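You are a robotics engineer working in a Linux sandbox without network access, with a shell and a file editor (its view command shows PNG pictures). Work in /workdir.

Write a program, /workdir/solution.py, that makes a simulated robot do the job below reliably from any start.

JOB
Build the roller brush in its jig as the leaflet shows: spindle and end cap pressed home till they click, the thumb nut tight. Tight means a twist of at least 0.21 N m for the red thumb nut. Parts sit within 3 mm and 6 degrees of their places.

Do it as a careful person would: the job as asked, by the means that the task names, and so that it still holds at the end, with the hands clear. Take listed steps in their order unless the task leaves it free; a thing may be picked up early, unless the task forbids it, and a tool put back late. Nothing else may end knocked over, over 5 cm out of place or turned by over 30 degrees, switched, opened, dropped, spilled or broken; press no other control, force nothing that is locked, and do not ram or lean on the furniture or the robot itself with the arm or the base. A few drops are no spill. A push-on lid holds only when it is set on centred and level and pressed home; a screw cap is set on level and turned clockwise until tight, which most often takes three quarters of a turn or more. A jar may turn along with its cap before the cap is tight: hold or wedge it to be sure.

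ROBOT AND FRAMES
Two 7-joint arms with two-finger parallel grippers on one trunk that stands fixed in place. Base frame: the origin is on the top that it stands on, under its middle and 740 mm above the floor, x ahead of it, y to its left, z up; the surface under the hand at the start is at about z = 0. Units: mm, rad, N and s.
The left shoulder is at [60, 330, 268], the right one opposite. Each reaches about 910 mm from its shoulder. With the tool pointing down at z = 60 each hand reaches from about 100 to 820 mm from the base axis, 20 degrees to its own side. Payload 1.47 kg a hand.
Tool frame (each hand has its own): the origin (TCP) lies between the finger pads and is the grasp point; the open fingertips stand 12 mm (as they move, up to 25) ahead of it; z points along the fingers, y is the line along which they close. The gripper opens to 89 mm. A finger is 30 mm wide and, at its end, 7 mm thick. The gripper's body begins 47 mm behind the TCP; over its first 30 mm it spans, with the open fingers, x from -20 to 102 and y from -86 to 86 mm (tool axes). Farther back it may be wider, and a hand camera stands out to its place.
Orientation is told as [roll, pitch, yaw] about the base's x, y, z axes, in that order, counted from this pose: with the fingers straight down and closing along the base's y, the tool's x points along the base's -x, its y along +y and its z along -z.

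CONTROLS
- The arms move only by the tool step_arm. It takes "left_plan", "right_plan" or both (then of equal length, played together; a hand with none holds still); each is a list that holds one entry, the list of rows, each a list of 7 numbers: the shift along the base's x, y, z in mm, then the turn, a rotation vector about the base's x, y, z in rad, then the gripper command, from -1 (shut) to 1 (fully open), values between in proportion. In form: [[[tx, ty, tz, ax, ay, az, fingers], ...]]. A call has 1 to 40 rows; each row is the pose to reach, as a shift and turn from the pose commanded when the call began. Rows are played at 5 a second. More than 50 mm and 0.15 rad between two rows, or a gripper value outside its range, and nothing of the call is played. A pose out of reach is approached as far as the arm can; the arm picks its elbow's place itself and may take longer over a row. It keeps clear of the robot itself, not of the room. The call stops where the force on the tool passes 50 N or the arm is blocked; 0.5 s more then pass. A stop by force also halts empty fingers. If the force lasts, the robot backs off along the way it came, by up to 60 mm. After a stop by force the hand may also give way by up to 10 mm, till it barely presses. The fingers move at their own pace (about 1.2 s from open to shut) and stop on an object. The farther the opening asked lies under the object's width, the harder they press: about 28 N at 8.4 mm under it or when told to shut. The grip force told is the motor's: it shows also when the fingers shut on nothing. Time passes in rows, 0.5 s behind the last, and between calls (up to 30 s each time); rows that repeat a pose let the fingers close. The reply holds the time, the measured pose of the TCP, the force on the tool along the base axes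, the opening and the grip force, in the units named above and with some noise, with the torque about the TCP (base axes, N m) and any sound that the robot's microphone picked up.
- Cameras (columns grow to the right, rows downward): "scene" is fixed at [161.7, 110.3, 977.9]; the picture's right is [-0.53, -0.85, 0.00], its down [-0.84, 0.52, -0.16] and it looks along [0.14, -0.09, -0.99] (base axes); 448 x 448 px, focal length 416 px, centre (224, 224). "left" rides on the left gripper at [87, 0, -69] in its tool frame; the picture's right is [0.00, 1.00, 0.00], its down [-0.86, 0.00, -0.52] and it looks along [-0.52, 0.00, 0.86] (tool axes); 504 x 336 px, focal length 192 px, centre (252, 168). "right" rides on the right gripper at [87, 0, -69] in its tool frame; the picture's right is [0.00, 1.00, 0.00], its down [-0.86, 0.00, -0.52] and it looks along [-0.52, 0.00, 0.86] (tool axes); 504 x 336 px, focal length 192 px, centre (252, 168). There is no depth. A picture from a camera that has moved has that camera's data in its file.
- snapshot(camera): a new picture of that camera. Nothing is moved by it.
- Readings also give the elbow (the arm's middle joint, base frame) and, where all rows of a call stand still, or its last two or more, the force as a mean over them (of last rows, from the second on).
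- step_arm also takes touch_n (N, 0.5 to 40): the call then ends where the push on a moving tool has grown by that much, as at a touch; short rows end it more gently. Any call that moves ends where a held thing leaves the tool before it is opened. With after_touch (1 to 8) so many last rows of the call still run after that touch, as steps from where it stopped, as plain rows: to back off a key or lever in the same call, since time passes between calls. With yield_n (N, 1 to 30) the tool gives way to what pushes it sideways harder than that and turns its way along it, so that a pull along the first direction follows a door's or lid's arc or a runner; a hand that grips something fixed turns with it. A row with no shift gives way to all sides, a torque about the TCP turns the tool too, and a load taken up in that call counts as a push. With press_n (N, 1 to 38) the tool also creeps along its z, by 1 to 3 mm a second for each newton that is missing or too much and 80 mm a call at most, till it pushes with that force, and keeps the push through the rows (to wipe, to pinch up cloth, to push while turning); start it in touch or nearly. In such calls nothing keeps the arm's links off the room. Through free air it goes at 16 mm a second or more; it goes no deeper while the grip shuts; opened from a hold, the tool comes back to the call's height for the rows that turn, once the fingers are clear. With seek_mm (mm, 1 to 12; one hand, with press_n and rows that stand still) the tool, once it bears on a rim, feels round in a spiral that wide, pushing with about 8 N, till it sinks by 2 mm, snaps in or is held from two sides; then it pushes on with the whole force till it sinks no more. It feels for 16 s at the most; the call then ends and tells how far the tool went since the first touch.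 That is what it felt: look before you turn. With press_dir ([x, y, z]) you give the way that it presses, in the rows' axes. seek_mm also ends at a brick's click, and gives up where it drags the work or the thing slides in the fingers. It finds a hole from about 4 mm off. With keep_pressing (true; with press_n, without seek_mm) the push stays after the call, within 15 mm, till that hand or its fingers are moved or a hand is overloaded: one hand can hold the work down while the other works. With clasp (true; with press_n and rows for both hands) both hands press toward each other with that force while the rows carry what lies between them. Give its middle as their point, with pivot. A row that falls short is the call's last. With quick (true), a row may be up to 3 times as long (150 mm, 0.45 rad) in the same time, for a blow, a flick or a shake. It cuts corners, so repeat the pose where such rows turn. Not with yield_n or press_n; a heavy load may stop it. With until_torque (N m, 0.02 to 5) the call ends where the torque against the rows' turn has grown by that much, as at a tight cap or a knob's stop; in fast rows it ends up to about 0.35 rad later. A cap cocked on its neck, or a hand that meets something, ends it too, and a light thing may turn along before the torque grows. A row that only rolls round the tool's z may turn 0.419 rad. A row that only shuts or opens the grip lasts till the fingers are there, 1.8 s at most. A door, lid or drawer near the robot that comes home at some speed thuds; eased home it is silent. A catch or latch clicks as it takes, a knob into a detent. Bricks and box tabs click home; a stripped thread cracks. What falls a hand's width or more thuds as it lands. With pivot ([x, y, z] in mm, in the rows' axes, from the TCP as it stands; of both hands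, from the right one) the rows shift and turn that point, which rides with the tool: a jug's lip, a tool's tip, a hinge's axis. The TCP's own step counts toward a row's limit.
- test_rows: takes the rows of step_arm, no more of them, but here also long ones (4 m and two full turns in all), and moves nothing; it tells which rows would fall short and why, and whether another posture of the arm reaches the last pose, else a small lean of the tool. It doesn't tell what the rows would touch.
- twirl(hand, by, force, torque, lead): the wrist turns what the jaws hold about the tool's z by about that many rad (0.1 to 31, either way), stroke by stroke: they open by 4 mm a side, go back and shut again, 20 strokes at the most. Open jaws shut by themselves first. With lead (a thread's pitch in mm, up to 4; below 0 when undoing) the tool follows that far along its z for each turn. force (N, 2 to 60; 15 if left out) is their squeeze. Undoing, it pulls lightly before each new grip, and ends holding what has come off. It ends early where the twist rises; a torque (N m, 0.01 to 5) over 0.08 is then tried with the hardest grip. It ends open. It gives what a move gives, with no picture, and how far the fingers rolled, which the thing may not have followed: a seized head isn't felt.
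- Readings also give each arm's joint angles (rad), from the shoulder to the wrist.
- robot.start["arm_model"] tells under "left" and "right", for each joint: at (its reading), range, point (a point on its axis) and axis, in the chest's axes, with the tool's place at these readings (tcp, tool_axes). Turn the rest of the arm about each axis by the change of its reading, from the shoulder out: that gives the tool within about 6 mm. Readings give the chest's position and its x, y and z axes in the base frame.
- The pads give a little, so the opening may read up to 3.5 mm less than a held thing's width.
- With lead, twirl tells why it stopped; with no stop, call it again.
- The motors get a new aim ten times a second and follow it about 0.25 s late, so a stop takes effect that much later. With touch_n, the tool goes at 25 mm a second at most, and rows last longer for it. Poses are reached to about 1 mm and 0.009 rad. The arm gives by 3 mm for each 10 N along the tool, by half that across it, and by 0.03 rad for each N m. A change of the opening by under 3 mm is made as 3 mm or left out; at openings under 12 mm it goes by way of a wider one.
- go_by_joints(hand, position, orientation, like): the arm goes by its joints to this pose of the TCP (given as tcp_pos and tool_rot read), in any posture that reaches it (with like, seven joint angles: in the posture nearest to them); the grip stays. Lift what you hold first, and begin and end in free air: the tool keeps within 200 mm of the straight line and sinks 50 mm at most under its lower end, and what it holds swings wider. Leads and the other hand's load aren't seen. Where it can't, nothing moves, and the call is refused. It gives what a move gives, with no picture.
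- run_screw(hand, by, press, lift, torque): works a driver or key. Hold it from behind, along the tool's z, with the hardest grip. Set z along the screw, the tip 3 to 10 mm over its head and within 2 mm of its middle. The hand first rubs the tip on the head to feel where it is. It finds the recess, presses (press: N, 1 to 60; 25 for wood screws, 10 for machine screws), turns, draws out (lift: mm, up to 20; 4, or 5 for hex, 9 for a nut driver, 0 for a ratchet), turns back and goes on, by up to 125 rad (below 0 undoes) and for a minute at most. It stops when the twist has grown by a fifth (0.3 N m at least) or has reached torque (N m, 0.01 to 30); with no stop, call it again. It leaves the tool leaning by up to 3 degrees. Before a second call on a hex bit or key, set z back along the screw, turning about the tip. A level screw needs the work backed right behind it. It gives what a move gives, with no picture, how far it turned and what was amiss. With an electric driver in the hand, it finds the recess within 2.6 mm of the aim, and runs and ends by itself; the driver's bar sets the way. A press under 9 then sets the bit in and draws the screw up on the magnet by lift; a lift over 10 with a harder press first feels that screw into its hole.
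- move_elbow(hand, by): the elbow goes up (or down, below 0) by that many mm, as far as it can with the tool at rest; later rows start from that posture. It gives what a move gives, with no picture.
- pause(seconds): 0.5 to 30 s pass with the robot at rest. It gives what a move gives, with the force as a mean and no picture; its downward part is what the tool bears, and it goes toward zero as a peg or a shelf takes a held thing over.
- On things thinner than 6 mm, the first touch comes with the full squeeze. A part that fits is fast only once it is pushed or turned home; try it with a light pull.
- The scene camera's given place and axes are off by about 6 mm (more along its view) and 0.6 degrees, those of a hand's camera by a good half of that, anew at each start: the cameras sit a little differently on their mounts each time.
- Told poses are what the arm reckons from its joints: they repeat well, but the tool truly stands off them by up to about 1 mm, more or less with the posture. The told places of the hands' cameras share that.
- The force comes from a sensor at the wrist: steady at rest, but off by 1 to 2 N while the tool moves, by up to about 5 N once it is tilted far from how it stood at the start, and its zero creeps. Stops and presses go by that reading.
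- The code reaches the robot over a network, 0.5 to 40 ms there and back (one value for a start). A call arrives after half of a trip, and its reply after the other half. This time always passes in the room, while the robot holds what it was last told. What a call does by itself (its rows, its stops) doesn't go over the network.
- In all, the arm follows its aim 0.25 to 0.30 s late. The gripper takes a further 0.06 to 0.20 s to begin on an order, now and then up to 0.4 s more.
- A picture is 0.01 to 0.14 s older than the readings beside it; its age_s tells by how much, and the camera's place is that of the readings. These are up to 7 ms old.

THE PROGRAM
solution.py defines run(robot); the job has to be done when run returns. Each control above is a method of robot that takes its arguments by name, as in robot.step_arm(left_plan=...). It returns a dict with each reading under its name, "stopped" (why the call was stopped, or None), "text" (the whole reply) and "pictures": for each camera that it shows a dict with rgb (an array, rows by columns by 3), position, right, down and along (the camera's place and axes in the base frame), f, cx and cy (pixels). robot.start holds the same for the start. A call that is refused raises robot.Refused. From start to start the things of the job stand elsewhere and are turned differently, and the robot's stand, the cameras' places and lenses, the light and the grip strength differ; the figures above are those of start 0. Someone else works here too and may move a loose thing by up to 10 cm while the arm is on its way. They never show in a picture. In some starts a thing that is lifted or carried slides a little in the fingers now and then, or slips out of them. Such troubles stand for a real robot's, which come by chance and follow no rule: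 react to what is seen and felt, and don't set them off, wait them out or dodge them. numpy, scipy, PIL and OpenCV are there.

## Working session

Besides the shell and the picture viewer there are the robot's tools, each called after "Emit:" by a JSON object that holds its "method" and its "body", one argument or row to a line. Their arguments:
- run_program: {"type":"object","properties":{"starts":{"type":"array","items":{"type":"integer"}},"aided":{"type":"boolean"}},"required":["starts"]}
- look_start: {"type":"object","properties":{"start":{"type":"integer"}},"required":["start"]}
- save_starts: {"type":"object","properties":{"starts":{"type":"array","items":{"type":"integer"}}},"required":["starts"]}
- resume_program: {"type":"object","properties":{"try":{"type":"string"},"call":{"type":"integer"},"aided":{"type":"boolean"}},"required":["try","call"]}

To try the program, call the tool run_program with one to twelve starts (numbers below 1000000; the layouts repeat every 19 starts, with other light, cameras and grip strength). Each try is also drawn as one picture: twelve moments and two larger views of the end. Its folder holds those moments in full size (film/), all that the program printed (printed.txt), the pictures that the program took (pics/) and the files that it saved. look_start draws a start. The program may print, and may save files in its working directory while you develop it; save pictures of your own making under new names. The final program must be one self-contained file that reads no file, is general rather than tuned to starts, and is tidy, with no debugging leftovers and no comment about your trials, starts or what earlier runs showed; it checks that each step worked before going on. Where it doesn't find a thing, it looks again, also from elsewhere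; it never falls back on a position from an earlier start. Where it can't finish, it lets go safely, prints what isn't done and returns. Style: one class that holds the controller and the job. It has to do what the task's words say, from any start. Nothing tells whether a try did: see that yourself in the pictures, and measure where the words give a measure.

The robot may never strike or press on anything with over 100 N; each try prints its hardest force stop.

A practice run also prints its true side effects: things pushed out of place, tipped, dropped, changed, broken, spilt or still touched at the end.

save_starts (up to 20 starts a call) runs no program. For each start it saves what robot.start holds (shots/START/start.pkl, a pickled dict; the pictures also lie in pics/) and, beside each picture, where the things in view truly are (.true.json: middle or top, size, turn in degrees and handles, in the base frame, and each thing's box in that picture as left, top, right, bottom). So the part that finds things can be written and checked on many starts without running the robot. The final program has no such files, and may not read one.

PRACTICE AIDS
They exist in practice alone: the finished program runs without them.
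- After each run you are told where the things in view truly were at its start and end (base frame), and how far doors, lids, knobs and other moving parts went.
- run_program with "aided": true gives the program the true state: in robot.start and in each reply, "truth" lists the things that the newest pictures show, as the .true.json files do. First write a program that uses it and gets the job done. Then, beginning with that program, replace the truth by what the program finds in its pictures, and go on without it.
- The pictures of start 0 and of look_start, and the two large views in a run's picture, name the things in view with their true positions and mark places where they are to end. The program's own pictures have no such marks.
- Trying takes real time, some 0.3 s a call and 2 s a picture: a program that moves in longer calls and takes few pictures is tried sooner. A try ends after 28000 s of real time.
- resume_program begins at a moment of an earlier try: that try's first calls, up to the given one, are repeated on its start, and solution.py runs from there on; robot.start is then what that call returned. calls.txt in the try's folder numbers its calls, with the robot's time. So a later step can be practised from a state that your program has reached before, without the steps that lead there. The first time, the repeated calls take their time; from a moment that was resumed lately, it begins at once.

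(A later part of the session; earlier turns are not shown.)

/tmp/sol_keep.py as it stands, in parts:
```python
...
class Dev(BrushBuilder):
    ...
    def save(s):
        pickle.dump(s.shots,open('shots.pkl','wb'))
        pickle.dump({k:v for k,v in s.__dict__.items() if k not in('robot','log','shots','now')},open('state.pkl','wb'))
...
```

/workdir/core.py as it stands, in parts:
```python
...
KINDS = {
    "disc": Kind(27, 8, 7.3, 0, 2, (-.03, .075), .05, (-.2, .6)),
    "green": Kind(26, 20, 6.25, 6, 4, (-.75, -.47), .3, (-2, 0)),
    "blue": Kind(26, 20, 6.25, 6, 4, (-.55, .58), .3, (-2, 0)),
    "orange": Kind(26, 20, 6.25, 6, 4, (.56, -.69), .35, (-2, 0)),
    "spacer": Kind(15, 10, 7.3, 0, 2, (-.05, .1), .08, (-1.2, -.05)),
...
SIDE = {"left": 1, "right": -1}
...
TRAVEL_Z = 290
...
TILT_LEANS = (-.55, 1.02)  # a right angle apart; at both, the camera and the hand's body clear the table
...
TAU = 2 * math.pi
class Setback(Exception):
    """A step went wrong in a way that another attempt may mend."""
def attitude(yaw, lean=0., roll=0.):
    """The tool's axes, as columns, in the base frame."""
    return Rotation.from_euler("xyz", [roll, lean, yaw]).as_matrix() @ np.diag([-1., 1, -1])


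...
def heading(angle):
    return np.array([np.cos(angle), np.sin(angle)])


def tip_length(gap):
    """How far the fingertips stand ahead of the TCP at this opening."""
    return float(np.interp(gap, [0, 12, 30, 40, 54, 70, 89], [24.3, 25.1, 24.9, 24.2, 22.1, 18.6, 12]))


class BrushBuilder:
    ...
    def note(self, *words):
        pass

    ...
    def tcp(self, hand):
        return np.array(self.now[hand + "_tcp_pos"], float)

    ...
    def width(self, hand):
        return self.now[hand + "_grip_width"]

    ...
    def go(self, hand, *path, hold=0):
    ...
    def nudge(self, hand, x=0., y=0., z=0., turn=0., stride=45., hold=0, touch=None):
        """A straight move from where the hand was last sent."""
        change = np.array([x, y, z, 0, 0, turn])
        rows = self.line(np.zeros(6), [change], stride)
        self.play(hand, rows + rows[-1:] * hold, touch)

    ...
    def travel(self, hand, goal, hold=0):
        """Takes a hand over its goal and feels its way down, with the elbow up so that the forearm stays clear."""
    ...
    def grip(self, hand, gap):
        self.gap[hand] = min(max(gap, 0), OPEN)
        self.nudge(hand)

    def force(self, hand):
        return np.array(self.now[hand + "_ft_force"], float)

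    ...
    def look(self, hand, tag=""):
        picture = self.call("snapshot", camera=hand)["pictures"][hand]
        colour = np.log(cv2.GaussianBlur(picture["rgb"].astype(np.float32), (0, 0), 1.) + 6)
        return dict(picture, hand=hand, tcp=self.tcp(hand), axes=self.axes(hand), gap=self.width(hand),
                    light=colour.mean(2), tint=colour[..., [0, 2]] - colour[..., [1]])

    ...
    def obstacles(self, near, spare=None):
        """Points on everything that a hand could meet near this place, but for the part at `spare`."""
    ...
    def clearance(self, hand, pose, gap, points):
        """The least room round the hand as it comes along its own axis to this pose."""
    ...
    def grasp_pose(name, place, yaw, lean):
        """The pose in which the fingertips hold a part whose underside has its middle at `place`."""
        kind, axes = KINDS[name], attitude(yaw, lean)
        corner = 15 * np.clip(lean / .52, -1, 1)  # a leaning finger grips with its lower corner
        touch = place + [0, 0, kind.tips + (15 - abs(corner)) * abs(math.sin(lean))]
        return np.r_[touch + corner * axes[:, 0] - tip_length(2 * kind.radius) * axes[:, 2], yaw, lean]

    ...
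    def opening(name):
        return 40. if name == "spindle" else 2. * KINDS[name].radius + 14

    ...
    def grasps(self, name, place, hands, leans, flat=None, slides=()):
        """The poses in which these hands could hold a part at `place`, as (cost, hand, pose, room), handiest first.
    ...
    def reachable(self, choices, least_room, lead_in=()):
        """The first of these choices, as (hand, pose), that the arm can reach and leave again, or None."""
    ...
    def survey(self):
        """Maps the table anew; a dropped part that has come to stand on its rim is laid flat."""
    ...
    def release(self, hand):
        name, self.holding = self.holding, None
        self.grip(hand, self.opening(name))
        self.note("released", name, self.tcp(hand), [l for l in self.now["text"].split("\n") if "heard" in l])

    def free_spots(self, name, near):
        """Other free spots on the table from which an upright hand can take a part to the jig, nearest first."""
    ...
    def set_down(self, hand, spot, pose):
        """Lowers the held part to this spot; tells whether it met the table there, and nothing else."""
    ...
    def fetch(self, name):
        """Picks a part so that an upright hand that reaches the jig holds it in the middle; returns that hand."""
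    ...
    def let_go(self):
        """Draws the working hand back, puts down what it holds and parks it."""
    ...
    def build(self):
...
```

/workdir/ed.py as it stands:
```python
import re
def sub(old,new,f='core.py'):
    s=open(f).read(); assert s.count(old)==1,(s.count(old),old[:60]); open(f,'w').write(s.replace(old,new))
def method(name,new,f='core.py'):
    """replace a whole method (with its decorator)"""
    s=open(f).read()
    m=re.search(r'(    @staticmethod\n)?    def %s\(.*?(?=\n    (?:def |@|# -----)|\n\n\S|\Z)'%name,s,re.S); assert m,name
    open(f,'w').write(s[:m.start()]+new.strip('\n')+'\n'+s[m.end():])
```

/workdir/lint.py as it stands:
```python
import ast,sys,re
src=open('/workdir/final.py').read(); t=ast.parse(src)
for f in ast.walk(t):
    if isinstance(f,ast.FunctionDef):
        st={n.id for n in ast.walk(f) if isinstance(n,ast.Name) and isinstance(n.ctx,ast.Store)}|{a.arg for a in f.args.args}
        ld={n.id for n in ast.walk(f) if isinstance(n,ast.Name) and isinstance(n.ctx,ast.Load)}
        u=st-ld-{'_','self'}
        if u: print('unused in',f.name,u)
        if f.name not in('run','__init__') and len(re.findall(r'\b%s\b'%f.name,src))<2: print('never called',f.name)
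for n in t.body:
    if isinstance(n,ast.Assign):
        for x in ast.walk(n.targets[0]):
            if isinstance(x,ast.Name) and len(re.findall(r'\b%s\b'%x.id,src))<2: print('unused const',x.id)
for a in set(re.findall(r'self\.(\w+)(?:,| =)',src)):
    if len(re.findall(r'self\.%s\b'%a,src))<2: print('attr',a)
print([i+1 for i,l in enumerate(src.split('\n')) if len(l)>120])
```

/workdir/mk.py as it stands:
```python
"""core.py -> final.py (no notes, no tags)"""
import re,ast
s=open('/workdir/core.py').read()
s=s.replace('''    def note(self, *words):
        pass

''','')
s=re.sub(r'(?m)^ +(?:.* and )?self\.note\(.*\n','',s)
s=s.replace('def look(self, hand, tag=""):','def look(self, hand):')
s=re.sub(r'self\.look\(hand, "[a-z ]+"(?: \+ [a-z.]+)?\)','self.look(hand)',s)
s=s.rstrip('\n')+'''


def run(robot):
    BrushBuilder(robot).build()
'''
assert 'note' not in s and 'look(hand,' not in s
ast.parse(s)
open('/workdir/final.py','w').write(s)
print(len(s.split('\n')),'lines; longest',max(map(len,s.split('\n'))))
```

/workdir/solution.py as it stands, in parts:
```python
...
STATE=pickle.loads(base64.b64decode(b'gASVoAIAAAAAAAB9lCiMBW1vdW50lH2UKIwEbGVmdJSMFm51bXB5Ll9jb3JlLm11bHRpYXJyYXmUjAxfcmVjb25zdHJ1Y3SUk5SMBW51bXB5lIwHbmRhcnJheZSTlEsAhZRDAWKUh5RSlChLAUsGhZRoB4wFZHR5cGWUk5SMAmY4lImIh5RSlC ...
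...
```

```bash
cd /workdir && sed -n 900,1320p core.py
```

```text
        self.go(hand, self.backed(self.pose(hand), 90))

    def plan_turn_over(self, hand):
        """A free spot over which the hand can lean far both ways, and its upright pose there."""
        name = self.holding
        for spot in self.free_spots(name, self.tcp(hand)):
            points, tried = self.obstacles(spot), 0
            for *_, leaning, _ in self.grasps(name, spot, [hand], TILT_LEANS[1:]):
                poses = [self.grasp_pose(name, spot, leaning[3], lean) for lean in (0, *TILT_LEANS, 0)]
                if tried < 3 and min(self.clearance(hand, pose, OPEN, points) for pose in poses) > 25:
                    tried += 1
                    if self.reaches(hand, [*self.route(hand, self.pose(hand), poses[0]), *poses[1:]]):
                        self.note("turn over at", spot, leaning.round(2), self.turn_at(hand, spot, leaning[3]))
                        return spot, poses[0]
        raise Setback(f"there is no room to turn the {name} over")

    def tilt(self, hand, name, spot, yaw, before, after):
        """Tilts the part at this spot by a right angle; its middle is `before` over the table, and then `after`."""
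        radius, (first, second) = KINDS[name].radius, TILT_LEANS
        # The part is held so that the fingers' lower corner just clears the table at either lean.
        ups = [attitude(yaw, lean)[2] for lean in TILT_LEANS]
        middle = sum(up * (up @ [corner, 0, tip_length(2 * radius)] + height)
                     for up, corner, height in zip(ups, (15, -15), (before - 1.5, after + 1.5)))

        def pose(lean, height):
            return np.r_[spot + [0, 0, height] - attitude(yaw, lean) @ middle, yaw, lean]

        self.go(hand, pose(first, before + 25))
        self.nudge(hand, *(pose(first, before)[:3] - self.tcp(hand)), touch=6)
        self.grip(hand, 2 * radius - 12)
        self.note("tilt grip", self.width(hand), (self.pose(hand) - pose(first, before)).round(2), middle.round(1))
        self.holding, self.held = name, middle
        self.go(hand, pose(first, before + 25), pose(second, after + 25))
        self.nudge(hand, *(pose(second, after + 2.5)[:3] - self.tcp(hand)), touch=4)
        self.note("tilted", self.width(hand), (self.pose(hand) - pose(second, after + 2.5)).round(2), self.force(hand))
        self.release(hand)
        self.nudge(hand, z=25)

    def turn_over(self, hand):
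        """Puts the held part down, stands it on its rim and lays it on its other face."""
        name, kind = self.holding, KINDS[self.holding]
        spot, pose = self.plan_turn_over(hand)
        if not self.set_down(hand, spot, pose):
            raise Setback(f"the spot for turning the {name} over is taken")
        self.release(hand)
        self.nudge(hand, z=25)
        self.dropped.add(name)
        self.tilt(hand, name, spot, pose[3], kind.height / 2, kind.radius)
        self.tilt(hand, name, spot, pose[3], kind.radius, kind.height / 2)
        self.go(hand, self.backed(pose, 90))

    def clear_round_jig(self):
        """Moves away the parts that the growing brush would shut in."""
        for name, xy in list(self.loose):
            if math.dist(xy, self.jig[:2]) < 75:
                self.set_aside(self.pick(name))

    def fetch(self, name):
        """Picks a part so that an upright hand that reaches the jig holds it in the middle; returns that hand."""
        for _ in range(3):
            hand = self.pick(name)
            if hand in self.socket and abs(self.pose(hand)[4]) < .1 and abs(self.held[0]) < 4:
                return hand
            self.set_aside(hand)
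        raise Setback(f"the {name} can't be taken upright")

    # ---------------------------------------------------------------- assembly

    def part(self, hand):
        """Where the middle of the held part's underside is."""
        return self.tcp(hand) + self.axes(hand) @ self.held

    def over_socket(self, hand, height, yaw):
        return np.r_[np.r_[self.socket[hand][:2], height] - attitude(yaw) @ self.held, yaw, 0]

    def yaw_at_jig(self, hand, flat=None):
        """The yaw for work at the jig that is nearest to the present one; a flat at `flat` meets the socket's."""
        pose, socket = self.pose(hand), self.socket[hand]
        yaw = self.yaw_at(hand, socket, np.clip(self.turn_at(hand, socket, pose[3]), 1, 4.2))
        return yaw if flat is None else yaw + wrap(socket[2] - flat - (yaw - pose[3]), TAU / 6)

    def seat(self, name):
        """The height at which the underside of this part, the next in turn, comes to lie."""
        return CAP_SEAT if name == "cap" else self.stack_top

    def sag(self, view, name, place):
        """How far the held part has slid down the fingers, by the edges of its rims."""
        kind = KINDS[name]
        image = cv2.GaussianBlur(np.log(view["rgb"].astype(np.float32) + 8), (0, 0), .6)
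        toward = math.atan2(*(view["position"] - place)[1::-1])
        arcs = [(kind.radius, kind.height, math.pi), (kind.radius, kind.height, 0), (kind.radius, 0, 0)]
        arcs += [(kind.bore, kind.height, 0), (kind.bore, kind.height, math.pi)] * (kind.bore > 0)
        drops, score = np.arange(-2, .6 * kind.height, .25), 0
        for radius, height, middle in arcs:
            c, s = heading(toward + middle + np.linspace(-.85, .85, 25))
            z = place[2] + height - drops[:, None]
            inner, outer = (self.sample(view, image, place[0] + r * c, place[1] + r * s, z)
                            for r in (radius - .7, radius + .7))
            score += np.tanh(5 * np.linalg.norm(outer - inner, axis=2)).mean(1) / len(arcs)
        return drops[(score - .005 * abs(drops)).argmax()]

    def inspect(self, hand):
        """Measures how the part hangs in the fingers; returns the yaw of a flat of its hole, if it has one."""
        name, kind, view = self.holding, KINDS[self.holding], self.look(hand, "held " + self.holding)
        sag = self.sag(view, name, self.part(hand))
        self.note("inspect", name, sag, self.width(hand))
        if sag > 1.5:
            self.held = self.held + [0, 0, sag]
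        if kind.sides:
            return self.fit(view, self.part(hand) + [0, 0, kind.height], kind.bore, kind.sides, search=4)[1]
        return None

    def upside_down(self, hand):
        """Whether the lowered part is the wrong way up: a nut then slides past the thread, a cap stays on the tip."""
        height = self.part(hand)[2]
        return {"nut": height < THREAD_TOP - 6, "cap": height > SPINDLE_TOP - 4}.get(self.holding, False)

    def lower(self, hand, enough):
        """Lowers the held part on the spindle as far as the hand can follow, or at least to `enough`.

        Where it misses the tip, it feels for it. Where it sticks on the hexagon, the hand gives way
        sideways; a round hole is wrung to and fro, a six-sided one is turned till its flats fit.
        """
        name, stacked = self.holding, self.holding in STACK
        goal = max(self.seat(name) + (1 if stacked else -3), PALM_CLEAR - self.held[2])
        enough = max(enough, goal + 4)
        rim = SPINDLE_TOP - 5 if stacked else enough
        wring = np.array([1, 2, 3, 4, 3, 2, 1, 0]) * (0 if KINDS[name].sides else .14)
        for twist in (0, .05, -.1, .17, -.24, .34, -.44, .6, -.76, 0):
            self.nudge(hand, z=goal - self.part(hand)[2], touch=9 if stacked else 5)
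            self.note("lowered", self.holding, self.part(hand).round(1), round(goal, 1), self.force(hand))
            if self.upside_down(hand):
                return
            if self.part(hand)[2] > rim:
                self.step(hand, np.zeros((3, 6)), press_n=8, seek_mm=4)
                self.note("seek", self.part(hand), self.now["stopped"], self.clicked)
            elif self.part(hand)[2] > enough:
                self.press(hand, 7, turns=wring)
                self.nudge(hand, *GIVE * self.force(hand))
            if self.part(hand)[2] < enough:
                return
            if self.part(hand)[2] > HEX_TOP - 1:
                self.nudge(hand, z=4)
                self.nudge(hand, turn=twist)
            if self.part(hand)[2] > rim:
                self.aim(hand, .6)
        raise Setback(f"the {name} sticks")

    def put_on(self, name, enough):
        """Fetches a part and threads it on the spindle, as far as the hand can follow; returns the hand."""
        hand, self.clicked = self.fetch(name), False
        if name == "bearing":
            self.nudge(hand, z=15, stride=5)
        self.travel(hand, self.over_socket(hand, SPINDLE_TOP + 20, self.yaw_at_jig(hand)), hold=1)
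        flat = self.inspect(hand)
        self.go(hand, self.over_socket(hand, SPINDLE_TOP + 4, self.yaw_at_jig(hand, flat)), hold=1)
        self.aim(hand, .6 if name in STACK else .35)
        self.lower(hand, enough)
        if self.upside_down(hand):
            self.turn_over(hand)
            raise Setback(f"the {name} lay upside down")
        return hand

    def shows(self, hand, name, underside):
        """Looks from above the jig whether this part is on the spindle at this height."""
        kind, socket = KINDS[name], self.socket[hand]
        self.travel(hand, [*socket[:2], TRAVEL_Z, self.yaw_at_jig(hand), 0], hold=1)
        view = self.study(self.look(hand, "after " + name))
        angles = math.atan2(*(socket - view["position"])[1::-1]) + np.linspace(.9, TAU - .9, 40)[:, None]
        radii = np.linspace(min(kind.bore + 3, kind.radius - 4), kind.radius - 2.5, 6)
        share = self.sample(view, self.coloured(view, name), socket[0] + radii * np.cos(angles),
                            socket[1] + radii * np.sin(angles), underside + kind.height).mean()
        self.note("shows", name, underside, round(float(share), 2))
        return share > .5

    def swivel(self, hand, turns, **options):
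        """Turns the hand about the spindle through these angles; returns why it was stopped, or None."""
        pivot = [*map(float, self.socket[hand][:2] - self.tcp(hand)[:2]), 0]
        return self.step(hand, [[0, 0, 0, 0, 0, turn] for turn in turns], pivot=pivot, **options)

    def plan_reach_in(self, name):
        """A hand and a pose in which it leans past the spindle to the top ring, with room to swivel."""
        place = np.r_[self.jig[:2], self.stack_top + 2]
        points, choices = self.obstacles(place), []
        for cost, hand, pose, _ in self.grasps(name, place, self.socket, (RING_LEAN,)):
            pose[:2] += self.socket[hand][:2] - place[:2]
            swept = (pose + [0, 0, 0, turn, 0] for turn in (-.3, 0, .3))
            room = min(self.clearance(hand, each, self.opening(name), points) for each in swept)
            if .6 < self.turn_at(hand, pose, pose[3]) < TAU - .6:
                choices.append((cost, hand, pose, room))
        plan = self.reachable(choices, 5) or self.reachable(choices, 1)
        if plan is None:
            raise Setback(f"no hand reaches the {name} on the spindle")
        return plan

    def square_ring(self, name):
        """Turns the top ring to both ends of its play on the hexagon, and then to the middle."""
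        hand, pose = self.plan_reach_in(name)
        self.misses.append((hand, pose))
        self.gap[hand] = self.opening(name)
        self.travel(hand, self.backed(pose, 90))
        self.nudge(hand, *(pose[:3] - self.tcp(hand)), touch=6)
        self.note("in", (self.tcp(hand) - pose[:3]).round(1), self.force(hand))
        if self.tcp(hand)[2] > pose[2] + 3:
            raise Setback(f"the {hand} hand didn't get down to the {name} on the spindle")
        self.grip(hand, 2 * KINDS[name].radius - 12)
        self.note("grip", self.width(hand), self.force(hand), self.now[hand + "_torque"], self.pose(hand).round(3))
        self.nudge(hand, z=1)
        ends = []
        for way in (1, -1):
            if "torque" in (self.swivel(hand, way * .014 * np.arange(1, 26), until_torque=.1) or ""):
                ends.append(self.pose(hand)[3])
            self.note("end", round(math.degrees(self.pose(hand)[3] - pose[3]), 1), self.force(hand), self.now[hand + "_torque"], self.width(hand))
        middle = np.mean(ends) if len(ends) == 2 else pose[3]
        self.swivel(hand, np.linspace(0, middle - self.pose(hand)[3], 5)[1:])
        self.note("middle", round(math.degrees(self.pose(hand)[3] - pose[3]), 1), self.force(hand), self.now[hand + "_torque"])
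        self.nudge(hand, z=-1)
        felt = len(ends) == 2 and ends[0] - ends[1] > .17 and self.width(hand) > self.gap[hand] + 6
        self.grip(hand, self.opening(name))
        self.go(hand, self.backed(self.pose(hand), 90))
        if not felt:
            raise Setback(f"the play of the {name} wasn't felt")
        self.misses.pop()

    def stand_spindle(self, hand, deep_enough=0.):
        """Lowers the held spindle into the hole under it and presses it down, tapping round about where it misses.

        The first push also takes back what the spindle may have slid in the fingers.
        """
        start, self.clicked = self.tcp(hand)[:2], False
        self.nudge(hand, z=PALM_CLEAR - 8 - self.tcp(hand)[2], stride=2.5, touch=5)
        self.note("foot", self.tcp(hand), self.width(hand))
        self.push_home(hand, deep_enough)
        for tap in range(1, 30):
            if self.clicked or self.tcp(hand)[2] < FOOT_IN:
                return
            rim, offset = self.tcp(hand)[2], 1.1 * math.sqrt(tap) * heading(2.4 * tap)
            self.nudge(hand, z=5)
            self.nudge(hand, *(start + offset - self.tcp(hand)[:2]))
            self.nudge(hand, z=-30, stride=2, touch=4)
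            self.note("tap", offset.round(1), self.tcp(hand))
            if self.tcp(hand)[2] < rim - 4:
                self.nudge(hand, *-offset / 2)
                self.push_home(hand, deep_enough)
        raise Setback("the spindle doesn't go into its hole")

    def seat_spindle(self):
        self.clear_round_jig()
        hand = self.pick("spindle")
        self.nudge(hand, z=30, stride=10)
        yaw = self.yaw_at_jig(hand, self.pose(hand)[3] + TAU / 4)
        self.travel(hand, self.over_socket(hand, KINDS["jig"].height + 60, yaw), hold=1)
        self.aim(hand)
        self.stand_spindle(hand)
        if not self.clicked:
            self.aim(hand)
            self.push_home(hand)
        if not self.clicked:
            raise Setback("the spindle didn't click")
        self.release(hand)

    def put_back(self, hand):
        """Stands the held spindle in the block again."""
        self.travel(hand, self.taken_at + [0, 0, 80, 0, 0], hold=1)
        self.stand_spindle(hand, FOOT_IN)
        self.release(hand)

    def screw_nut(self):
        """Screws the nut down; it counts as tight once a fresh grip, too, is stopped by the torque."""
        hand = self.fitter = self.fitter or self.put_on("nut", THREAD_TOP + 3)
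        stops = 0
        for _ in range(12):
            if not self.holding:
                self.gap[hand] = self.opening("nut")
                height = self.stack_top + 3.5  # the fingertips sink in each twirl and must not rub on the disc
                self.travel(hand, self.over_socket(hand, height, self.yaw_at_jig(hand)), hold=1)
                self.aim(hand, .6)
            self.holding, self.held = None, np.array([0, 0, KINDS["nut"].tips + tip_length(2 * KINDS["nut"].radius)])
            reply = self.call("twirl", hand=hand, by=9, force=15, torque=NUT_TORQUE, lead=NUT_PITCH)
            self.note("twirl", reply["stopped"], self.part(hand).round(1), reply["fingers rolled"], reply["strokes"])
            self.gap[hand] = self.opening("nut")
            stops = stops + 1 if "torque asked" in (reply["stopped"] or "") else 0
            if stops == 2:
                return
        raise Setback("the nut didn't get tight")

    def press_cap(self):
        """Sets the cap on the bearing and presses it home with the shut fingertips."""
        hand = self.fitter = self.fitter or self.put_on("cap", CAP_SEAT + 4)
        if self.holding:
            self.release(hand)
        if not self.clicked:
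            self.travel(hand, [*self.socket[hand][:2], SPINDLE_TOP + 45, self.yaw_at_jig(hand), 0])
            self.grip(hand, 0)
            self.nudge(hand, z=-25, stride=2.5, touch=4)
            self.push_home(hand)
        if not self.clicked:
            raise Setback("the cap didn't click")

    def mount_part(self, name):
        if name == "spindle":
            return self.seat_spindle()
        if name == "nut":
            self.screw_nut()
        elif name == "cap":
            self.press_cap()
        else:
            self.release(self.put_on(name, self.seat(name) + 2.5))
        if not self.shows(self.active, name, self.seat(name)):
            raise Setback(f"the {name} isn't in its place")

    # ---------------------------------------------------------------- the job

    def find_jig(self):
        """Maps the table and has each arm that reaches the jig measure its socket."""
        for hand in SIDE:
            self.nudge(hand, z=PARK[hand][2] - self.tcp(hand)[2])
        for hand in SIDE:
            self.unwind(hand)
        views = self.photograph_table()
        found = self.spot(views, "jig")
        if not found or found[0][0] < .68:
            raise Setback("the jig isn't to be seen")
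        self.jig = found[0][1]
        self.map_table(views)
        for hand in ("right", "left"):
            if self.polar(hand, self.jig)[0] < 620:
                self.calibrate(hand)
        if not self.socket:
            raise Setback("the jig's socket isn't to be seen")
        self.map_table(views)

    def let_go(self):
        """Draws the working hand back, puts down what it holds and parks it."""
        hand = self.active
        if hand is None:
            return
        if not self.holding:
            self.grip(hand, max(self.gap[hand], self.width(hand) + 12))
        if self.tcp(hand)[2] < TRAVEL_Z - 60:
            self.go(hand, self.backed(self.pose(hand), 60))
        if self.holding == "spindle":
            self.put_back(hand)
        elif self.holding:
            self.set_aside(hand)
        pose = self.pose(hand)
        for inward in (0, 60, 120):
            above = np.r_[pose[:2] - inward * heading(self.polar(hand, pose)[1]), max(pose[2], TRAVEL_Z), pose[3:]]
            if self.reaches(hand, [above]):
                self.go(hand, above)
                break
        if self.reaches(hand, self.route(hand, self.pose(hand), PARK[hand])):
            self.park(hand)
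        self.unwind(hand)
        self.active = None

    def recover(self, name):
        """Clears up after a setback; tells whether the part has come to its place all the same."""
        hand, slides_on = self.active, name in STACK + ["bearing"]
        over_jig = hand in self.socket and math.dist(self.tcp(hand)[:2], self.socket[hand][:2]) < 12
        dropped_there = over_jig and not self.holding and (slides_on or name in self.dropped - {"spindle"})
        self.let_go()
        if dropped_there and self.shows(hand, name, self.seat(name)):
            self.fitter = hand
            return slides_on
        if self.socket:
            self.survey()
        return False

    def persist(self, name):
        """Mounts the next part, clearing up and trying again after a setback; tells whether that worked."""
        for attempt in range(6):
            try:
                if not (attempt and self.recover(name)):
                    if not self.socket:
                        self.find_jig()
                    self.mount_part(name)
                return True
            except (Setback, self.robot.Refused) as setback:
                print(f"Setback: {setback}.")
                self.note("SETBACK", setback)
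        return False

    def true_up(self, name):
        """Squares a ring to the spindle's flats, as it may have twisted while it slid down."""
        for attempt in range(3):
            try:
                if attempt:
                    self.let_go()
                    self.survey()
                return self.square_ring(name)
            except (Setback, self.robot.Refused) as setback:
                print(f"Setback: {setback}.")
                self.note("SETBACK", setback)
        self.withdraw()
        print(f"The {name} ring is on the spindle, but not squared to its flats.")

    def withdraw(self):
        """Takes the hands clear; a part for which no other place is found is set down under the hand."""
        for attempt in range(3):
            try:
                if attempt == 2 and self.holding:
                    self.nudge(self.active, z=-self.tcp(self.active)[2], touch=4)
                    self.release(self.active)
                return self.let_go()
            except (Setback, self.robot.Refused) as setback:
                print(f"Setback: {setback}.")

    def build(self):
        while self.todo and self.persist(self.todo[0]):
            name = self.todo.pop(0)
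            if KINDS[name].sides:
                self.true_up(name)
            self.stack_top += KINDS[name].height * (name != "spindle")
            self.fitter = None
        self.withdraw()
        print(f"Not done. Still to be fitted: {', '.join(self.todo)}." if self.todo else "The brush is built.")
```

```bash
cd /workdir && cat dev.py r2.py q4.py q7.py mkres.py pp.py; ls -la --time-style=full-iso core.py q7.py n2.py solution.py final.py old; ls runs | tail -8
```

```text
import pickle
np.set_printoptions(suppress=True, linewidth=200)
class Dev(BrushBuilder):
    def __init__(s, robot):
        super().__init__(robot); s.shots=[]; s.log=open('log.txt','w')
    def note(s,*w):
        print('%6.1f'%s.now['time_s'],*w,file=s.log,flush=True)
    def look(s,hand,tag=''):
        v=super().look(hand,tag)
        s.shots.append(dict({k:x for k,x in v.items() if k not in('light','tint')},tag=tag,time=s.now['time_s'],truth=s.now.get('truth'),mount=s.mount[hand].copy(),table=s.table_tint.get(hand)))
        return v
    def save(s):
        pickle.dump(s.shots,open('shots.pkl','wb'))
        pickle.dump({k:v for k,v in s.__dict__.items() if k not in('robot','log','shots','now')},open('state.pkl','wb'))
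    def recover(s,name):
        s.note('TEXT',s.now['text'][-400:].replace('\n',' | '))
        s.look(s.active or 'left','setback'); s.save()
        return super().recover(name)
    def go(s,hand,*a,**k):
        try: super().go(hand,*a,**k)
        finally:
            e=np.array(s.now[hand+'_elbow']); 
            if e[2]<470: s.note('ELBOW',hand,e,s.pose(hand).round(2),s.now[hand+'_joint angles'])
def run(robot):
    b=Dev(robot)
    try: b.build()
    finally: b.save()
class P(Dev):
    def tell(s,tag,*names):
        s.look(s.active); t=s.now['truth']; t=t['things'] if isinstance(t,dict) else t
        print(round(s.now['time_s']),tag,[(x['name'],x['centre'],x.get('tilt')) for x in t if any(n in x['name'] for n in names)])
    def tilt(s,hand,name,*a):
        super().tilt(hand,name,*a); s.tell('tilt',name)
def run(robot):
    b=P(robot); b.__dict__.update(STATE); b.todo=['nut','bearing','cap']; b.stack_top=191
    b.active=min(SIDE,key=lambda h:math.dist(b.tcp(h)[:2],b.jig[:2]))
    try:
        b.survey()
        for name in ('nut','cap'):
            h=b.fetch(name); b.turn_over(h); b.tell('over',name); b.survey()
        h=b.fetch('bearing'); b.nudge(h,z=15,stride=5)
        p=b.taken_at.copy(); p[:2]+=ALONG*heading(b.block[2])+ACROSS*heading(b.block[2]+TAU/4); p[2]-=10
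        b.go(h,p+[0,0,35,0,0]); b.nudge(h,z=-37,touch=4); b.release(h); b.nudge(h,z=90); b.tell('moved','bearing'); b.dropped.add('bearing')
        b.build()
    finally: b.save()
ALONG,ACROSS=14,17
from off import *
import glob,time
seen=set()
for f in sorted(glob.glob('runs/0[3-6]*/state.pkl'))[::-1]:
    st=int(f.split('start')[1].split('/')[0])
    if st%19 in seen: continue
    s=pickle.load(open(f,'rb'))
    if not s.get('socket') or s.get('block') is None or s['clutter'].shape[1]!=3: continue
    seen.add(st%19)
    b=Off(); b.__dict__.update(s); b.quiet=True; b.todo=['nut','bearing','cap']; b.stack_top=191; b.loose=[]; b.misses=[]
    spots=list(b.free_spots('nut',b.jig)); out={}
    for L in (.85,1.02):
      for h in b.socket:
        R=[]
        for spot in spots:
            pts=b.obstacles(spot)
            far=max([min(b.clearance(h,p+[0,0,dz,0,0],42,pts) for dz in (0,60,120)) for *_,p,r in b.grasps('nut',spot,[h],(L,)) if r>8],default=-99)
            if far>8 and max([r for *_,r in b.grasps('nut',spot,[h],(-.55,))],default=-99)>8: R.append(far)
        R=np.array(R); out[L,h]=((R>8).sum().item(),(R>20).sum().item())
    print(st%19,b.jig[:2].round(),len(spots),out,flush=True)
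import pickle,sys,base64
st=pickle.load(open(sys.argv[1]+'/state.pkl','rb'))
keep={k:st[k] for k in('mount','table_tint','jig','socket','block')}
src=open('core.py').read()+open('dev.py').read()+'import base64\nSTATE=pickle.loads(base64.b64decode(%r))\n'%base64.b64encode(pickle.dumps(keep))+open(sys.argv[2]).read()
open('solution.py','w').write(src)
from util import *
import glob,os
def pics(d):
    """(call number, time, picture dict) for each snapshot of a try"""
    calls=[l.split() for l in open(d+'/calls.txt')]
    sn=[(int(c[0]),float(c[1])) for c in calls if c[3]=='snapshot']
    fs=sorted((f for f in glob.glob(d+'/pics/*.png') if not os.path.basename(f).startswith('000')),key=lambda f:int(os.path.basename(f).split('_')[0]))
    assert len(fs)==len(sn),(len(fs),len(sn))
    return [(c,t,f) for (c,t),f in zip(sn,fs)]
def mont(d,calls,name='a',n=3,s=1):
    ims=[]
    for c,t,f in pics(d):
        if c in calls:
            im=cv2.imread(f)[:,:,::-1].copy(); cv2.putText(im,f'{c} {t} '+f.split('/')[-1],(5,15),0,.5,(255,255,0),1); ims.append(im)
    show(name,ims,n,s)
-rw-r--r-- 1 agent agent 71149 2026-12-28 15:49:01.922948331 +0000 core.py
-rw-r--r-- 1 agent agent 67656 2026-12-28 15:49:02.000973067 +0000 final.py
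-rw-r--r-- 1 agent agent  2091 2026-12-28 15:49:01.874975537 +0000 n2.py
-rw-r--r-- 1 agent agent  1013 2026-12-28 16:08:24.823635256 +0000 q7.py
-rw-r--r-- 1 agent agent 74282 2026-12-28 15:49:02.478499259 +0000 solution.py

old:
total 720
drwxr-xr-x 2 agent agent  4096 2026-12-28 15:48:23.007584565 +0000 .
drwxr-xr-x 8 agent agent  4096 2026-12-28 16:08:24.819635255 +0000 ..
-rw-r--r-- 1 agent agent 41504 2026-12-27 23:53:45.257184387 +0000 core_018.py
-rw-r--r-- 1 agent agent 49799 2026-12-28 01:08:30.476024783 +0000 core_022.py
-rw-r--r-- 1 agent agent 53729 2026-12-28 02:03:16.106935697 +0000 core_024.py
-rw-r--r-- 1 agent agent 56198 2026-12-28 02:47:12.117607629 +0000 core_033.py
-rw-r--r-- 1 agent agent 57097 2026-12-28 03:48:51.899691676 +0000 core_035.py
-rw-r--r-- 1 agent agent 57754 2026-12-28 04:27:04.605860382 +0000 core_036.py
-rw-r--r-- 1 agent agent 61543 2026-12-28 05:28:54.428870317 +0000 core_039.py
-rw-r--r-- 1 agent agent 61520 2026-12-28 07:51:50.883031620 +0000 core_044.py
-rw-r--r-- 1 agent agent 64311 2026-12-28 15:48:23.008682598 +0000 core_056.py
-rw-r--r-- 1 agent agent  1055 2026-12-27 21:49:00.125088867 +0000 e1.py
-rw-r--r-- 1 agent agent 58805 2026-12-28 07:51:50.886682323 +0000 final_044.py
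-rw-r--r-- 1 agent agent 58853 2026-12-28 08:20:10.316624639 +0000 final_045.py
-rw-r--r-- 1 agent agent 61452 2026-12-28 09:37:04.804207475 +0000 final_055.py
-rw-r--r-- 1 agent agent  1717 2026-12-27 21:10:10.106061508 +0000 m1.py
-rw-r--r-- 1 agent agent   949 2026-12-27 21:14:59.124766889 +0000 m2.py
058_start202
058_start204
059_start204
060_start204
061_start204
062_start204
063_start202
064_start202
```

```bash
cd /workdir && cp core.py old/core_064.py && cat > n3.py <<'EOF'
from ed import *
method('plan_turn_over','''
    def plan_turn_over(self, hand):
        """A free spot for turning the held part over, and the poses in which the hand leans far each way there."""
        name = self.holding

        def choices(spot, lean):
            points = self.obstacles(spot)
            for cost, _, pose, room in self.grasps(name, spot, [hand], (lean,)):
                swept = (self.grasp_pose(name, spot + [0, 0, height], pose[3], share * lean)
                         for height in (0, 60, 120) for share in (0, .5, 1))
                if room > 15 and all(self.clearance(hand, each, self.opening(name), points) > 12 for each in swept):
                    yield cost, hand, pose, room

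        for spot in self.free_spots(name, self.tcp(hand)):
            second = self.reachable(choices(spot, TILT_LEANS[1]), 0)
            first = second and self.reachable(choices(spot, TILT_LEANS[0]), 0)
            if first:
                self.note("turn over at", spot, first[1].round(2), second[1].round(2))
                return spot, first[1], second[1]
        raise Setback(f"there is no room to turn the {name} over")
''')
method('tilt','''
    def tilt(self, hand, name, spot, first, second, before):
        """Grips the part at this spot, tilted by `before`, at one (yaw, lean) and lets go of it at another."""
        kind, after = KINDS[name], before + second[1] - first[1]
        low, high = (kind.radius * abs(math.sin(a)) + kind.height / 2 * abs(math.cos(a)) for a in (before, after))
        # The part's middle is held where the fingers' lower corner just clears the table at either lean.
        ups = np.array([attitude(*first)[2], attitude(*second)[2]])
        corners = np.array([[corner, 0, tip_length(2 * kind.radius)] for corner in (15, -15)])
        middle = np.linalg.pinv(ups) @ ((ups * corners).sum(1) + [low - 1.5, high + 1.5])

        def pose(stance, height):
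            return np.r_[spot + [0, 0, height] - attitude(*stance) @ middle, stance]

        self.go(hand, pose(first, low + 25))
        self.nudge(hand, *(pose(first, low)[:3] - self.tcp(hand)), touch=6)
        self.grip(hand, 2 * kind.radius - 12)
        self.note("tilt grip", self.width(hand), (self.pose(hand) - pose(first, low)).round(2), middle.round(1))
        self.holding, self.held = name, middle
        self.travel(hand, pose(second, high + 25))
        self.nudge(hand, *(pose(second, high + 2.5)[:3] - self.tcp(hand)), touch=4)
        self.note("tilted", self.width(hand), (self.pose(hand) - pose(second, high + 2.5)).round(2), self.force(hand))
        self.release(hand)
        self.nudge(hand, z=25)
''')
method('turn_over','''
    def turn_over(self, hand):
        """Puts the held part down, stands it on its rim and lets it drop on its other face."""
        name = self.holding
        spot, first, second = self.plan_turn_over(hand)
        if not self.set_down(hand, spot, np.r_[first[:4], 0]):
            raise Setback(f"the spot for turning the {name} over is taken")
        self.release(hand)
        self.nudge(hand, z=25)
        self.dropped.add(name)
        self.tilt(hand, name, spot, first[3:], second[3:], 0)
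        self.tilt(hand, name, spot, (second[3], 0), second[3:], TAU / 4)
        self.travel(hand, [*spot[:2], TRAVEL_Z, second[3], 0])
''')
EOF
python3 n3.py && python3 mk.py && python3 lint.py && python3 mkres.py runs/058_start202 q4.py
```

```text
1289 lines; longest 120
[]
```

Emit:
{"method": "resume_program", "body": {
  "try": "058_start202",
  "call": 302,
  "aided": true
}}

```text
start 202: the program crashed; ended at 704 s after 112 calls; force stops 0; side effects: none; picture: runs/065_start202/film.png
truly, at the start (base frame, mm): guard disc middle [520.0, 240.0, 4.0], turned -173.0 degrees; green bristle ring middle [442.0, 132.0, 10.0], turned -48.0 degrees; brush spacer middle [288.0, -205.0, 5.0], turned -36.0 degrees; blue bristle ring middle [296.0, 56.0, 10.0], turned 4.0 degrees; brush spacer middle [146.0, -268.0, 5.0], turned -175.0 degrees; orange fin ring middle [246.0, 195.0, 10.0], turned 170.0 degrees; brush spacer middle [163.0, -17.0, 5.0], turned -148.0 degrees; blue bristle ring middle [251.0, -38.0, 10.0], turned 105.0 degrees; brush spacer middle [347.0, -232.0, 5.0], turned -65.0 degrees; green bristle ring middle [479.0, -65.0, 10.0], turned -1.0 degrees; guard disc middle [470.0, 33.0, 4.0], turned 59.0 degrees; ball bearing middle [470.0, -155.0, 40.0], turned -90.0 degrees; brush spindle middle [470.0, -215.0, 112.0], turned -90.0 degrees; red thumb nut middle [195.0, -194.0, 6.0], turned 26.0 degrees; black end cap middle [187.0, 52.0, 10.0], turned 99.0 degrees; dip tube middle [408.0, -350.0, 71.0], turned -90.0 degrees
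truly, at the end (base frame, mm): guard disc middle [360.0, 11.0, 186.0], turned -179.0 degrees; green bristle ring middle [360.0, 10.0, 172.0], turned -30.0 degrees; brush spacer middle [360.0, 10.0, 98.0], turned -29.0 degrees; blue bristle ring middle [360.0, 11.0, 83.0], turned 29.0 degrees; brush spacer middle [360.0, 10.0, 157.0], turned -141.0 degrees; orange fin ring middle [360.0, 10.0, 113.0], turned 149.0 degrees; brush spacer middle [360.0, 10.0, 68.0], turned 145.0 degrees; blue bristle ring middle [360.0, 10.0, 142.0], turned 89.0 degrees; brush spacer middle [360.0, 10.0, 127.0], turned -63.0 degrees; green bristle ring middle [360.0, 10.0, 53.0], turned -30.0 degrees; guard disc middle [360.0, 10.0, 39.0], turned 64.0 degrees; ball bearing middle [470.0, -155.0, 40.0], turned -90.0 degrees; brush spindle middle [360.0, 10.0, 114.0], turned -91.0 degrees; red thumb nut middle [165.0, 140.0, 6.0], turned -37.0 degrees; black end cap middle [243.0, 188.0, 10.0], turned 91.0 degrees; spindle block middle [470.0, -190.0, 21.0], turned -90.0 degrees
611 tilt [('red thumb nut', [166.0, 143.0, 14.0], 90)]
633 tilt [('red thumb nut', [165.0, 140.0, 6.0], 180)]
638 over [('red thumb nut', [165.0, 140.0, 6.0], 180)]
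Traceback (most recent call last):
  File "solution.py", line 1361, in run
    h=b.fetch(name); b.turn_over(h); b.tell('over',name); b.survey()
                     ~~~~~~~~~~~^^^
  File "solution.py", line 949, in turn_over
    if not self.set_down(hand, spot, np.r_[first[:4], 0]):
           ~~~~~~~~~~~~~^^^^^^^^^^^^^^^^^^^^^^^^^^^^^^^^^
  File "solution.py", line 882, in set_down
    self.travel(hand, self.backed(pose, 90))
    ~~~~~~~~~~~^^^^^^^^^^^^^^^^^^^^^^^^^^^^^
  File "solution.py", line 232, in travel
    self.nudge(hand, *(goal[:3] - self.tcp(hand)), hold=hold, touch=8)
    ~~~~~~~~~~^^^^^^^^^^^^^^^^^^^^^^^^^^^^^^^^^^^^^^^^^^^^^^^^^^^^^^^^
  File "solution.py", line 196, in nudge
    self.play(hand, rows + rows[-1:] * hold, touch)
    ~~~~~~~~~^^^^^^^^^^^^^^^^^^^^^^^^^^^^^^^^^^^^^^
  File "solution.py", line 177, in play
    stopped = self.step(hand, rows, **({"touch_n": touch} if touch and touch < FORCE_LIMIT else {}))
  File "solution.py", line 172, in step
    raise Setback(f"the {lost} slipped out of the fingers")
<run_path>.Setback: the cap slipped out of the fingers
```

```bash
cd /workdir && grep -v "fit\|spots" runs/065_start202/log.txt | cut -c1-220 | tail -45
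```

```text
 525.1 released nut [ 211.1 -160.4   32.1] []
 530.3 plan left [ 210.   -160.     27.92   -0.1     0.  ] turn 1.2 room 70.3 cost -3.5
 542.8 down 75 [ 0.6  -0.1  -0.32  0.   -0.  ]
 546.8 gripped nut 28.1 [-0.26  0.06 27.5 ] [ 211.6 -160.5   27.5   -0.1    0. ]
 546.8 test left [ 130.64 -102.6   290.      3.63    1.02] her arm; short by 5.0 mm and 0.209 rad; no clear posture reaches the last pose from here; it does with the tool turned by [-0.122, -0.07, -0.227] rad about the b
 546.8 test left [ 116.78 -112.47  290.      3.76    1.02] er arm; short by 11.0 mm and 0.489 rad; no clear posture reaches the last pose from here; it does with the tool turned by [-0.192, 0.087, -0.157] rad about the b
 546.8 test left [ 99.94 121.65 290.     3.12   1.02] left hand would fall short: row 8 (row 8: the arm would meet the robot's body; short by 90.0 mm and 0.0 rad; another posture of the arm reaches the last pose)
 546.8 test left [ 80.29 128.11 290.     3.05   1.02] left hand would fall short: row 7 (row 7: the arm would meet the robot's body; short by 40.0 mm and 0.0 rad; another posture of the arm reaches the last pose)
 546.8 test left [120.34 131.4  290.     3.24   1.02] left hand would fall short: row 8 (row 8: the arm would meet the robot's body; short by 90.0 mm and 0.0 rad; another posture of the arm reaches the last pose)
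 546.8 plan left [156.72 138.31  28.83   3.27   1.02] turn 4.4 room 16.3 cost 7.4
 546.8 plan left [169.95 139.77  32.09   1.35  -0.55] turn 2.4 room 16.3 cost 7.2
 546.8 turn over at [170. 140.   0.] [169.95 139.77  32.09   1.35  -0.55] [156.72 138.31  28.83   3.27   1.02]
 571.6 ELBOW left [-176.1  369.   446. ] [169.8  139.8  289.8    1.35  -0.  ] [0.264, -1.089, 0.463, 2.548, 0.403, 1.628, -1.276]
 571.6 elbow aside left 186 [169.8  139.8  289.8    1.35  -0.  ]
 572.9 elbow raised 58 [-89.0, 473.0, 482.1] [170.4  139.7  289.9    1.35  -0.  ]
 580.4 down 48 [ 0.06 -0.44 -0.1   0.   -0.  ]
 583.7 stopped stopped in row 1 (left hand): the force on the tool changed by as much as was asked; the commanded p [170.1 139.2  27.5] [0.4, 0.2, 0.4] [-0.02, 0.05, 0.0]
 584.8 released nut [170.  139.3  27.4] []
 589.9 tilt grip 28.1 [-0.43 -0.75 -0.89  0.    0.  ] [ 4.1  0.  26.3]
 595.3 ELBOW left [-202.   463.9  225.1] [145.   137.   290.3    3.26   1.01] [0.63, -1.805, 1.065, 2.77, 0.302, 1.422, 0.983]
 595.3 elbow aside left 294 [145.   137.   290.3    3.26   1.01]
 597.5 elbow raised 12 [126.0, 473.0, 520.0] [145.6  137.5  290.6    3.26   1.02]
 607.7 down 8 [-0.02  0.    0.07 -0.   -0.  ]
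 609.1 tilted 28.1 [ 0.08 -1.1  -0.23 -0.   -0.  ] [-0.5  0.5 -0.7]
 610.3 released nut [145.5 137.2  26.7] []
 616.2 tilt grip 26.8 [ 0.23 -0.7  -0.62 -0.    0.  ] [-6.3  0.  12.4]
 629.8 down 10 [ 0.02  0.42 -0.53  0.01  0.  ]
 631.3 tilted 26.8 [ 0.22 -0.58  0.07  0.01  0.  ] [-0.4  0.4 -0.4]
 632.5 released nut [163.  139.5  26.7] []
 636.6 ELBOW left [106.  552.1 461.1] [170.2  139.4  290.6    3.27   0.  ] [1.689, -1.028, -0.386, 2.553, -0.332, 1.587, 1.609]
 636.6 elbow aside left 150 [170.2  139.4  290.6    3.27   0.  ]
 637.9 elbow raised 21 [-20.9, 515.0, 486.1] [170.   139.1  290.2    3.27   0.  ]
 643.8 ELBOW left [ 42.  627.1 279.1] [244.8  550.3  339.9    1.     0.45] [1.401, -1.677, -0.646, 1.799, -0.658, 2.576, -1.415]
 643.8 elbow aside left 197 [244.8  550.3  339.9    1.     0.45]
 646.0 elbow raised 83 [-14.9, 369.1, 553.8] [245.1  550.   339.7    1.     0.45]
 665.9 map [ 472.         -192.            4.71238898] [('nut', [165.0, 140.0]), ('cap', [188.0, 52.0])]
 665.9 plan right [187.5   52.5   28.76  -0.27   0.  ] turn 1.5 room 27.7 cost -3.9
 687.2 down 10 [-0.1  -0.1   0.24  0.    0.  ]
 692.2 gripped cap 31.6 [ 0.33  0.26 29.2 ] [186.3   52.3   29.2   -0.27   0.  ]
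 692.2 test right [211.17 -49.93 290.    -1.56   1.02] right hand would fall short: row 5, 6, 7, 8 (row 5: the arm would meet the robot's body; short by 169.0 mm and 0.0 rad; another posture of the arm reaches the last p
 692.2 test right [227.07 -49.89 290.    -1.6    1.02] right hand would fall short: row 5, 6, 8 (row 5: the arm would meet the robot's body; short by 157.0 mm and 0.0 rad; another posture of the arm reaches the last pose
 692.2 plan right [248.99  26.79  29.74  -1.65   1.02] turn 2.7 room 16.2 cost 6.8
 692.2 plan right [249.85  40.04  32.95  -0.25  -0.55] turn 1.3 room 28.9 cost 6.8
 692.2 turn over at [250.  40.   0.] [249.85  40.04  32.95  -0.25  -0.55] [248.99  26.79  29.74  -1.65   1.02]
 703.8 stopped stopped in row 2 (right hand): the held thing left the tool; the commanded pose is now the measured  [249.7  40.3 215.7] [-1.3, 1.5, 1.0] [-0.21, -0.2, -0.01]
```

```bash
cd /workdir && cat > q4.py <<'EOF'
class P(Dev):
    def tell(s,tag,*names):
        s.look(s.active); t=s.now['truth']; t=t['things'] if isinstance(t,dict) else t
        print(round(s.now['time_s']),tag,[(x['name'],x['centre'],x.get('tilt')) for x in t if any(n in x['name'] for n in names)])
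    def tilt(s,hand,name,*a):
        super().tilt(hand,name,*a); s.tell('tilt',name)
def run(robot):
    b=P(robot); b.__dict__.update(STATE); b.todo=['nut','bearing','cap']; b.stack_top=191
    b.active=min(SIDE,key=lambda h:math.dist(b.tcp(h)[:2],b.jig[:2]))
    def again(f):
        for k in range(3):
            try: return f()
            except Setback as e:
                print('probe setback',e); b.let_go(); b.survey()
    def flip(name):
        h=b.fetch(name); b.turn_over(h); b.tell('over',name); b.survey()
    def move():
        h=b.fetch('bearing'); b.nudge(h,z=15,stride=5)
        p=b.taken_at.copy(); p[:2]+=ALONG*heading(b.block[2])+ACROSS*heading(b.block[2]+TAU/4); p[2]-=10
        b.go(h,p+[0,0,35,0,0]); b.nudge(h,z=-37,touch=4); b.release(h); b.nudge(h,z=90); b.tell('moved','bearing'); b.dropped.add('bearing')
    try:
        b.survey()
        for name in ('nut','cap'): again(lambda: flip(name))
        again(move)
        b.build()
    finally: b.save()
ALONG,ACROSS=14,17
EOF
python3 mkres.py runs/058_start204 q4.py
```

```text
(no output)
```

Emit:
{"method": "resume_program", "body": {
  "try": "058_start204",
  "call": 320,
  "aided": true
}}

```text
start 204: the program ran to its end; ended at 1665 s after 487 calls; force stops 0; side effects: none; picture: runs/066_start204/film.png
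truly, at the start (base frame, mm): guard disc middle [143.0, 619.0, 4.0], turned -66.0 degrees; green bristle ring middle [174.0, 439.0, 10.0], turned -109.0 degrees; brush spacer middle [136.0, 143.0, 5.0], turned -64.0 degrees; blue bristle ring middle [385.0, 421.0, 10.0], turned 134.0 degrees; brush spacer middle [476.0, 274.0, 5.0], turned 102.0 degrees; orange fin ring middle [270.0, 496.0, 10.0], turned 81.0 degrees; brush spacer middle [231.0, 206.0, 5.0], turned 20.0 degrees; blue bristle ring middle [481.0, 382.0, 10.0], turned -69.0 degrees; brush spacer middle [493.0, 210.0, 5.0], turned 106.0 degrees; green bristle ring middle [551.0, 604.0, 10.0], turned -111.0 degrees; guard disc middle [429.0, 577.0, 4.0], turned 109.0 degrees; ball bearing middle [361.0, 108.0, 40.0], turned -103.0 degrees; brush spindle middle [348.0, 50.0, 112.0], turned -103.0 degrees; red thumb nut middle [182.0, 212.0, 6.0], turned -2.0 degrees; black end cap middle [261.0, 342.0, 10.0], turned 24.0 degrees; dip tube middle [465.0, -50.0, 71.0], turned -90.0 degrees
truly, at the end (base frame, mm): guard disc middle [360.0, 310.0, 187.0], turned -66.0 degrees; green bristle ring middle [360.0, 310.0, 53.0], turned -90.0 degrees; brush spacer middle [360.0, 310.0, 158.0], turned -10.0 degrees; blue bristle ring middle [360.0, 310.0, 83.0], turned 151.0 degrees; brush spacer middle [360.0, 310.0, 68.0], turned 98.0 degrees; orange fin ring middle [360.0, 310.0, 113.0], turned 90.0 degrees; brush spacer middle [360.0, 310.0, 128.0], turned 155.0 degrees; blue bristle ring middle [360.0, 310.0, 143.0], turned -150.0 degrees; green bristle ring middle [360.0, 310.0, 173.0], turned -90.0 degrees; guard disc middle [360.0, 310.0, 39.0], turned 117.0 degrees; red thumb nut middle [360.0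, 310.0, 197.0], turned 66.0 degrees; black end cap middle [360.0, 310.0, 215.0], turned -32.0 degrees; peg board middle [410.0, -595.0, 26.0], turned -90.0 degrees; sprayer leaflet middle [669.0, -350.0, 133.0], turned -90.0 degrees; roller brush leaflet middle [652.0, 318.0, 133.0], turned -93.0 degrees
649 tilt [('red thumb nut', [151.0, -78.0, 14.0], 90)]
673 tilt []
676 over []
804 tilt []
828 tilt []
831 over []
895 moved []
974 tilt [('red thumb nut', [429.0, 481.0, 14.0], 90)]
996 tilt [('red thumb nut', [419.0, 482.0, 6.0], 0)]
Setback: the nut lay upside down.
1554 tilt [('black end cap', [332.0, 422.0, 16.0], 90)]
1577 tilt [('black end cap', [334.0, 424.0, 10.0], 0)]
Setback: the cap lay upside down.
The brush is built.
```

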